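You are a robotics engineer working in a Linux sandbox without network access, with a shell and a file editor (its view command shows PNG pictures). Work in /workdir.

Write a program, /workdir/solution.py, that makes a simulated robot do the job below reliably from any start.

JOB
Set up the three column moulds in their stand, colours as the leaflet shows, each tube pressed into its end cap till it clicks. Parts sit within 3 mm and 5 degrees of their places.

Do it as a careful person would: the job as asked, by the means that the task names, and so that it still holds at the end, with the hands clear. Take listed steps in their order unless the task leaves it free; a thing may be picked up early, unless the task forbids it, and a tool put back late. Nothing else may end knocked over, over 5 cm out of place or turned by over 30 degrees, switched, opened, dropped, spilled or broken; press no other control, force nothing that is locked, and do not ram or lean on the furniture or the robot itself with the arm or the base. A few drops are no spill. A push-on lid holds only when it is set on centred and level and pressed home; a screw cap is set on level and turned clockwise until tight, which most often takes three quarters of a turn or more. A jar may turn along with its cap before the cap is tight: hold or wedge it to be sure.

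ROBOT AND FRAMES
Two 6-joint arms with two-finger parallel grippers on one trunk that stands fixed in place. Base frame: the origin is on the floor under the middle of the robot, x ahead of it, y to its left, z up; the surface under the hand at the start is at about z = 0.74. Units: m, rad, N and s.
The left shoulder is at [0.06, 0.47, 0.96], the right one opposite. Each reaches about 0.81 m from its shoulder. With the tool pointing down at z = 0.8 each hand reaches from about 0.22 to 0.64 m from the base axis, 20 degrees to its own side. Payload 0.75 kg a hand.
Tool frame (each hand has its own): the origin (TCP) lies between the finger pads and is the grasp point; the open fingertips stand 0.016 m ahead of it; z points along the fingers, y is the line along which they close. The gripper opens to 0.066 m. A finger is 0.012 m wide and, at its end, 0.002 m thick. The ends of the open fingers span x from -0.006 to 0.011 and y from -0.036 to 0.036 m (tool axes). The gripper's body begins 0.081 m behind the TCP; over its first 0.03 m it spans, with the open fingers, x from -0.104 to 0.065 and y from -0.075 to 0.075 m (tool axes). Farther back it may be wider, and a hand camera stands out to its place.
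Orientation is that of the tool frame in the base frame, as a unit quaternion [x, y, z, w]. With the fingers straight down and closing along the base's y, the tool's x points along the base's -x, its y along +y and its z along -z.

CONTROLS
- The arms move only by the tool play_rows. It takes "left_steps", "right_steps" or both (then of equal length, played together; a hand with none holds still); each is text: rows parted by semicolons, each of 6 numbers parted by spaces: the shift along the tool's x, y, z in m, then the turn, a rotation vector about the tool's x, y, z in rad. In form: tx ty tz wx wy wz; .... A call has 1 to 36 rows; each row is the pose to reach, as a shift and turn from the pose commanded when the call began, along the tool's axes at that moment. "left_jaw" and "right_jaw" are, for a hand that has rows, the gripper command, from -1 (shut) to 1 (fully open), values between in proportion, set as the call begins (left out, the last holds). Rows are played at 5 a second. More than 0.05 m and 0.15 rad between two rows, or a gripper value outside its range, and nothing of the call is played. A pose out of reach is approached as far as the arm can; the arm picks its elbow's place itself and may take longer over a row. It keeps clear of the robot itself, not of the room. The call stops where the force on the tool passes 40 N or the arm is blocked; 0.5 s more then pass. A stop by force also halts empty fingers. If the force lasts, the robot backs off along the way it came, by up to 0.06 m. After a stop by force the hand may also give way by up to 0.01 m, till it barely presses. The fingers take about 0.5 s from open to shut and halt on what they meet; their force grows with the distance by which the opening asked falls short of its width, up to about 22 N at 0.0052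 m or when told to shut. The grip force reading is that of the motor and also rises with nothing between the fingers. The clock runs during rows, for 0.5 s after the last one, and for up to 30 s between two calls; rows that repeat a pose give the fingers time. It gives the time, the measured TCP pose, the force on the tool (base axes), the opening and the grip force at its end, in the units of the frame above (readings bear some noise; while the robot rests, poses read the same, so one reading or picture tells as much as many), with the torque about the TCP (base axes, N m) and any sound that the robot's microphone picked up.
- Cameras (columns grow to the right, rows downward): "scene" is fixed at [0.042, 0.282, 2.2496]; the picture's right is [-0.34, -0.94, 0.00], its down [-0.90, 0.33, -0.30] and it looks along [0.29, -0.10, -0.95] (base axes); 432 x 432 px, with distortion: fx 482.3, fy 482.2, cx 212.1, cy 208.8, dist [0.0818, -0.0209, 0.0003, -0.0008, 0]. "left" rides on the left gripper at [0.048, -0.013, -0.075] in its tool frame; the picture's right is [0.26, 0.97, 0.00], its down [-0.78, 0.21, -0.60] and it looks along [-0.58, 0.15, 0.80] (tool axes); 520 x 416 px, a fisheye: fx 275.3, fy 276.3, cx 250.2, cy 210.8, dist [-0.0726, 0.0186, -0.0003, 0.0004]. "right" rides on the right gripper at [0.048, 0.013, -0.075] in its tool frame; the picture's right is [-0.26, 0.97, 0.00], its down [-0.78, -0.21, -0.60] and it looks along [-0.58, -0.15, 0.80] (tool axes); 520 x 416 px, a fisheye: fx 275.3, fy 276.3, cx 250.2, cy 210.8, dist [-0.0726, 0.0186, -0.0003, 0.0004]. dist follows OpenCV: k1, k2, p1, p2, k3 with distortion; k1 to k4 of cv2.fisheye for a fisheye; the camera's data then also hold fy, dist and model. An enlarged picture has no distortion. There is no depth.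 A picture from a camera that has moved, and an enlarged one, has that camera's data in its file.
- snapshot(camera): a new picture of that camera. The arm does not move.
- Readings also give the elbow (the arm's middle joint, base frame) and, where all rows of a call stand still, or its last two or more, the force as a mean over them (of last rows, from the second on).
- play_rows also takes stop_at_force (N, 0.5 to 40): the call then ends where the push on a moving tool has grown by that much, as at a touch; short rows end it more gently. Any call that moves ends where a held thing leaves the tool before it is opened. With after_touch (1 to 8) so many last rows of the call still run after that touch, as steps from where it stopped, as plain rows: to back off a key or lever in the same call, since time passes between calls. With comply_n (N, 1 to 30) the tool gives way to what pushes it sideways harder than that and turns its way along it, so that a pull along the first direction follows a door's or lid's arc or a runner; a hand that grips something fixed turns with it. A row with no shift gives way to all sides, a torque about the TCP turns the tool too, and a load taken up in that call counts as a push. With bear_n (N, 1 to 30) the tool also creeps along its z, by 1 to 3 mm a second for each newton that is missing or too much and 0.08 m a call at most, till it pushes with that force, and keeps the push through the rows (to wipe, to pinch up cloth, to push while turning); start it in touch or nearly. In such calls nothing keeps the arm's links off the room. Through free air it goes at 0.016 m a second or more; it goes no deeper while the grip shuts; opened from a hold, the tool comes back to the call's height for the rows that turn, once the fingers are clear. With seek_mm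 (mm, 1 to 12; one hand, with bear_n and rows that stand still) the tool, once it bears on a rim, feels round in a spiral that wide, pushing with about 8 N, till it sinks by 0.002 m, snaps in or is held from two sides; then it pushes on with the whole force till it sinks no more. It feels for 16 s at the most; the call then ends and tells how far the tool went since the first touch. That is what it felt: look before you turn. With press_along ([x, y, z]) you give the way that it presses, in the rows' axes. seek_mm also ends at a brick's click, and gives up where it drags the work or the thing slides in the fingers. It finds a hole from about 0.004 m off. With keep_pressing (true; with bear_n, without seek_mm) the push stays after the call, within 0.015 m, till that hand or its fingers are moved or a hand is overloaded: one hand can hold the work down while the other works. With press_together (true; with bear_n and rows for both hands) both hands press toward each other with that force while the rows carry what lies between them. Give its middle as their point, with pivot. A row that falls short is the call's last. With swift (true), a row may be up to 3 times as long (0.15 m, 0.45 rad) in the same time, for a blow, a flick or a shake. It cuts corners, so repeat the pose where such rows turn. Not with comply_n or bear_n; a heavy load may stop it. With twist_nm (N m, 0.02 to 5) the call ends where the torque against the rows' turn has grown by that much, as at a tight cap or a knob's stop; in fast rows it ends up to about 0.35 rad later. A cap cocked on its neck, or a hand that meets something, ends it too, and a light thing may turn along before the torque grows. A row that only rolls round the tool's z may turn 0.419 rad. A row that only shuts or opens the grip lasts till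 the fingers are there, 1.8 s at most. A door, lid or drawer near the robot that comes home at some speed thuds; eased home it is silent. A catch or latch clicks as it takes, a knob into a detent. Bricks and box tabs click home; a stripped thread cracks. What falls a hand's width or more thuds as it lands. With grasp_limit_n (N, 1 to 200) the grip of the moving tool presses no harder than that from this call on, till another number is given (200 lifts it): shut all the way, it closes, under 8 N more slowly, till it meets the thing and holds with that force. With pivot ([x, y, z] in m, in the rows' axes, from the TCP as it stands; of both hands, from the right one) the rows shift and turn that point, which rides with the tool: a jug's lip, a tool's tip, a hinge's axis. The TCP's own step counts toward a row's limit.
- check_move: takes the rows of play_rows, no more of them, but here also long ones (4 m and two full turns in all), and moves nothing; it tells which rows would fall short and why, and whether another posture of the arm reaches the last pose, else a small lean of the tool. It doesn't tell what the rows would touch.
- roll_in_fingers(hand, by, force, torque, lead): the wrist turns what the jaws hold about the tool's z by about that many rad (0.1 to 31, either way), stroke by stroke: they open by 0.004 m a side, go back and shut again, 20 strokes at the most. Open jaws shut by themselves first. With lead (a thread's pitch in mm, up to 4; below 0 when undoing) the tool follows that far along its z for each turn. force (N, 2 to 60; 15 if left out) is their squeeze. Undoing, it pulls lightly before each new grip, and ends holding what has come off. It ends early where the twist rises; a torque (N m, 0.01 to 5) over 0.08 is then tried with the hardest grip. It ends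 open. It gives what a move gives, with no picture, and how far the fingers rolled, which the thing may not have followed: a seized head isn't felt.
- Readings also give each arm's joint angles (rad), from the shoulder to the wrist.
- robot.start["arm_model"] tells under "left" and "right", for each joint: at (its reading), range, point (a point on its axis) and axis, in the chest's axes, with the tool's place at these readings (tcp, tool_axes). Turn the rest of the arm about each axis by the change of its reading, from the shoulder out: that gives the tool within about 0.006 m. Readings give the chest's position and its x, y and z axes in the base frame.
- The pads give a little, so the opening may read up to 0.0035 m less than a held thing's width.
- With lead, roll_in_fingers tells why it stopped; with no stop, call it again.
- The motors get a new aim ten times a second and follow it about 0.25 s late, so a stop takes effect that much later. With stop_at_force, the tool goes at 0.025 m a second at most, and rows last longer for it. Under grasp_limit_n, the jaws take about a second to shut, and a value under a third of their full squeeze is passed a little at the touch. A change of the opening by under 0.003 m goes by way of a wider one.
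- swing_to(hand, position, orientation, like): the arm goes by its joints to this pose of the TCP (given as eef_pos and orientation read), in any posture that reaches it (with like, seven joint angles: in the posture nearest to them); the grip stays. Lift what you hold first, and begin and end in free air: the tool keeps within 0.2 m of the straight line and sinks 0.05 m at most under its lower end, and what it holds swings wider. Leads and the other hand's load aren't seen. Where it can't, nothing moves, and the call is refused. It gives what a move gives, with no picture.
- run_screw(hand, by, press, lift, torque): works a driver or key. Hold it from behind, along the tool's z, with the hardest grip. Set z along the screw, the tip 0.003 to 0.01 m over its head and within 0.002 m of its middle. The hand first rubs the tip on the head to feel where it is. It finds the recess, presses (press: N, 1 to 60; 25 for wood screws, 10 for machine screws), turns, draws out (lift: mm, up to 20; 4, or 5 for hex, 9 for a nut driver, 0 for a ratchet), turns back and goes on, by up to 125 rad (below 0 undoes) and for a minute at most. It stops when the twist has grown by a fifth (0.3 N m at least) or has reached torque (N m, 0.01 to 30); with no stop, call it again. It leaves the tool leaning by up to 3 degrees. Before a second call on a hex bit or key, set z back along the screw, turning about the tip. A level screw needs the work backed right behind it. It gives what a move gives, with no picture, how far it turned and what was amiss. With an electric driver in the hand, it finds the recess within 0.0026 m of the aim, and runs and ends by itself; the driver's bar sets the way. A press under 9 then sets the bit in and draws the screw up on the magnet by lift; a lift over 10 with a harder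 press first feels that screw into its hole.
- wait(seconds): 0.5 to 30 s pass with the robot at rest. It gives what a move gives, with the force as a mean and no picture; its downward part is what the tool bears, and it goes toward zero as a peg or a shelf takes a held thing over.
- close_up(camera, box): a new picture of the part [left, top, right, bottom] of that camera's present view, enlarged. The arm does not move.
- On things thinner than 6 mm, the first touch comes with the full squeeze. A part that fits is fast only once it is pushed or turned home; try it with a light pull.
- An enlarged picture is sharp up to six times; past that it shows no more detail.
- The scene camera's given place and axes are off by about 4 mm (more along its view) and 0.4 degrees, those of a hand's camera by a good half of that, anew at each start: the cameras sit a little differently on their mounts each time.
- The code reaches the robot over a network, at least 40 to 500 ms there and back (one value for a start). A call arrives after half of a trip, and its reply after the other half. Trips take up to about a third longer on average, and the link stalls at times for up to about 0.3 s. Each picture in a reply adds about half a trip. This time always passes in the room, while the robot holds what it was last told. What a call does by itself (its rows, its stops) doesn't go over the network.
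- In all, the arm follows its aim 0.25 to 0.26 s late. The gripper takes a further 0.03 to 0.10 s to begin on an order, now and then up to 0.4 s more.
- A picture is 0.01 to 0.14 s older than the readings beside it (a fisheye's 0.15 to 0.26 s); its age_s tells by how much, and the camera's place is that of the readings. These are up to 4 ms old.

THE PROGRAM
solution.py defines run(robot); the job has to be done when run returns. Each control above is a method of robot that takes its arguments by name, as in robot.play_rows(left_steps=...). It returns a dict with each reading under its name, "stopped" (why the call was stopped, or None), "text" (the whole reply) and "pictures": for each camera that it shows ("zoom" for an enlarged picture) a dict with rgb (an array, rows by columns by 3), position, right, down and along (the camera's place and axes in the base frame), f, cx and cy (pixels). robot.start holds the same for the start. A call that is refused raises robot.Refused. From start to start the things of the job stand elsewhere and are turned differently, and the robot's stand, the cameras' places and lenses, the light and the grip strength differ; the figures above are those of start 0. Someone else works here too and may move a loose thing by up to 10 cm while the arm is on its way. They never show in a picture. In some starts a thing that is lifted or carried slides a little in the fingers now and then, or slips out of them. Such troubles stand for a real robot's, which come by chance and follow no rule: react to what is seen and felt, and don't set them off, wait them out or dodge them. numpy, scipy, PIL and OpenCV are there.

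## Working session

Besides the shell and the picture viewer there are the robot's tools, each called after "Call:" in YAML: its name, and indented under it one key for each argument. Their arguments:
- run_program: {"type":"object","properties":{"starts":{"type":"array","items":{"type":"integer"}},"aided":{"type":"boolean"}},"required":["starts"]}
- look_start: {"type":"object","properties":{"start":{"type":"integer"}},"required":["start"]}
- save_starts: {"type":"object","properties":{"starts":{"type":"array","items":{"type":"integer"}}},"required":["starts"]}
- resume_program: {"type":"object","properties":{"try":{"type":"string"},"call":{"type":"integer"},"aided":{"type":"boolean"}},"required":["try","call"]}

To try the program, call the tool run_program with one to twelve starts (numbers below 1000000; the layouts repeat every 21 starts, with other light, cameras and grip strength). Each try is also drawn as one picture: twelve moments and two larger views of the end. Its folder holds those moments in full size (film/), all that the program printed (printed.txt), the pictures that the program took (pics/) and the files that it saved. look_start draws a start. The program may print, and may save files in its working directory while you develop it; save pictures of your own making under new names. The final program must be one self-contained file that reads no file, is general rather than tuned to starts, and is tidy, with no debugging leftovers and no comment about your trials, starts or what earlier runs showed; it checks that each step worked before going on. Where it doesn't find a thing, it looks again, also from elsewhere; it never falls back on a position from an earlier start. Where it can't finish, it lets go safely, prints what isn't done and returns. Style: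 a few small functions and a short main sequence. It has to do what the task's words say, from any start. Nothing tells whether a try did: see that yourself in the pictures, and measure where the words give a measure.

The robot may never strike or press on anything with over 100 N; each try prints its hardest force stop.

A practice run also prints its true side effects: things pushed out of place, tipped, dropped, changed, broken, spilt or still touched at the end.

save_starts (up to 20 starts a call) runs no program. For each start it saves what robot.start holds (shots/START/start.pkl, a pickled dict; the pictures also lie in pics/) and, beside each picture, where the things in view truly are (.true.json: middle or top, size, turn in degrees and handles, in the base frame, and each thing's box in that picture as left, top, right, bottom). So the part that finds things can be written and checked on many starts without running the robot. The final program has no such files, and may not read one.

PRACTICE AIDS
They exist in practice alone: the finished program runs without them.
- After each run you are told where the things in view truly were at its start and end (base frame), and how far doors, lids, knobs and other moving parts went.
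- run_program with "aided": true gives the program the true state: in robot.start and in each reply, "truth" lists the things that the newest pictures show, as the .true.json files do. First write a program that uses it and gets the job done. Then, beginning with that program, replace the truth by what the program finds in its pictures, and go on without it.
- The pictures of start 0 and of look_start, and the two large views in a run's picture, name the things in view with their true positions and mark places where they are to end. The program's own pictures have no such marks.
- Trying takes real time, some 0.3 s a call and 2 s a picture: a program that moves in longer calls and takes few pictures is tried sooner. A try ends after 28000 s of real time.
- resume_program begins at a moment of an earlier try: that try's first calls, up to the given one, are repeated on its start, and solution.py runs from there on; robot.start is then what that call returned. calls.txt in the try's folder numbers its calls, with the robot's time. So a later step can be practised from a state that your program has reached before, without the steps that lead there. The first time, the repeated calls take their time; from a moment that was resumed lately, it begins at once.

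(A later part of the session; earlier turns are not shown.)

View /tmp/m.png

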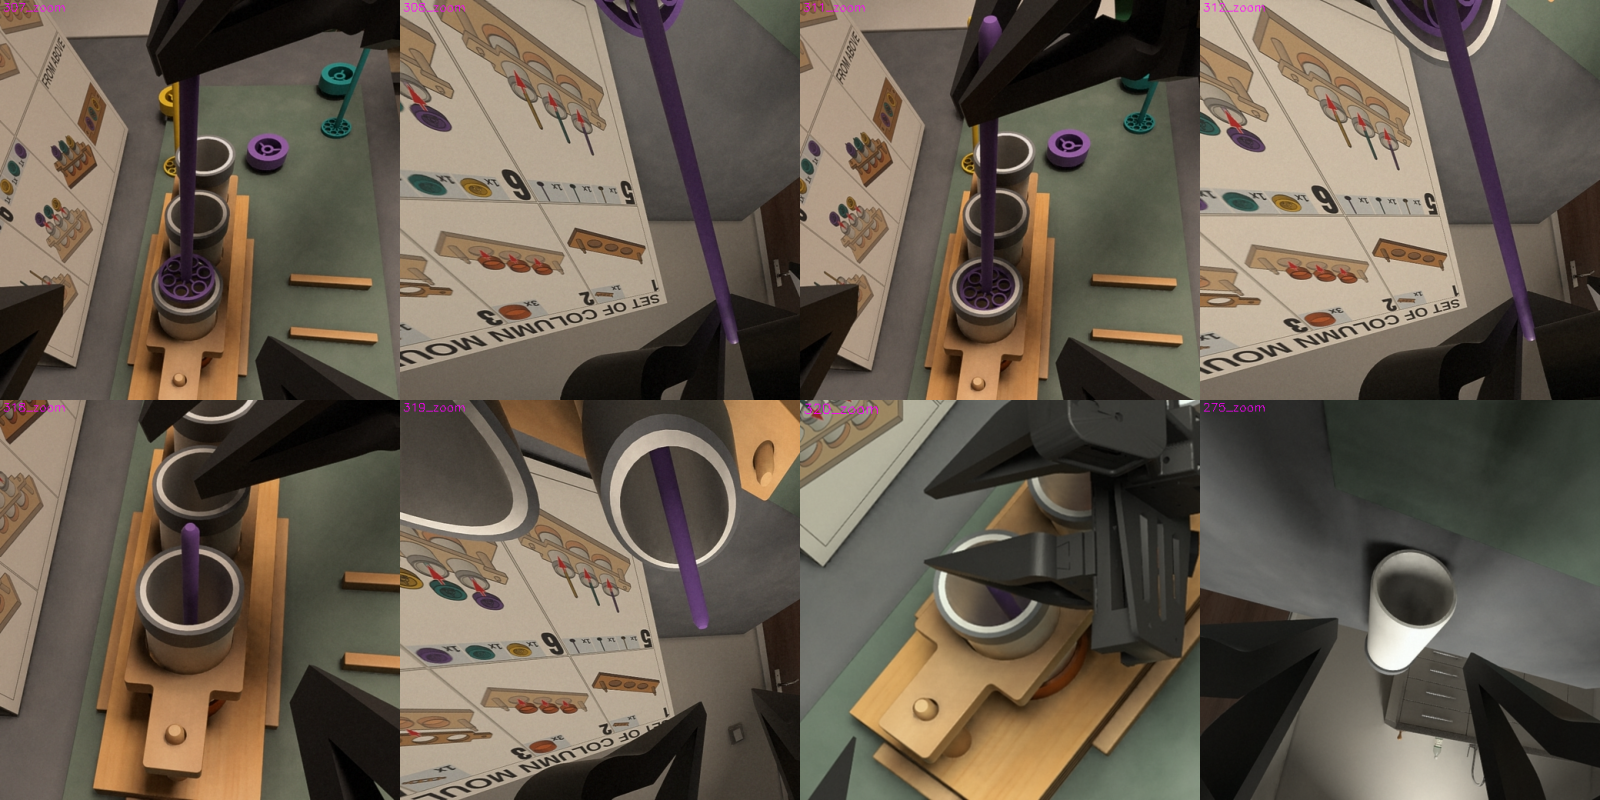

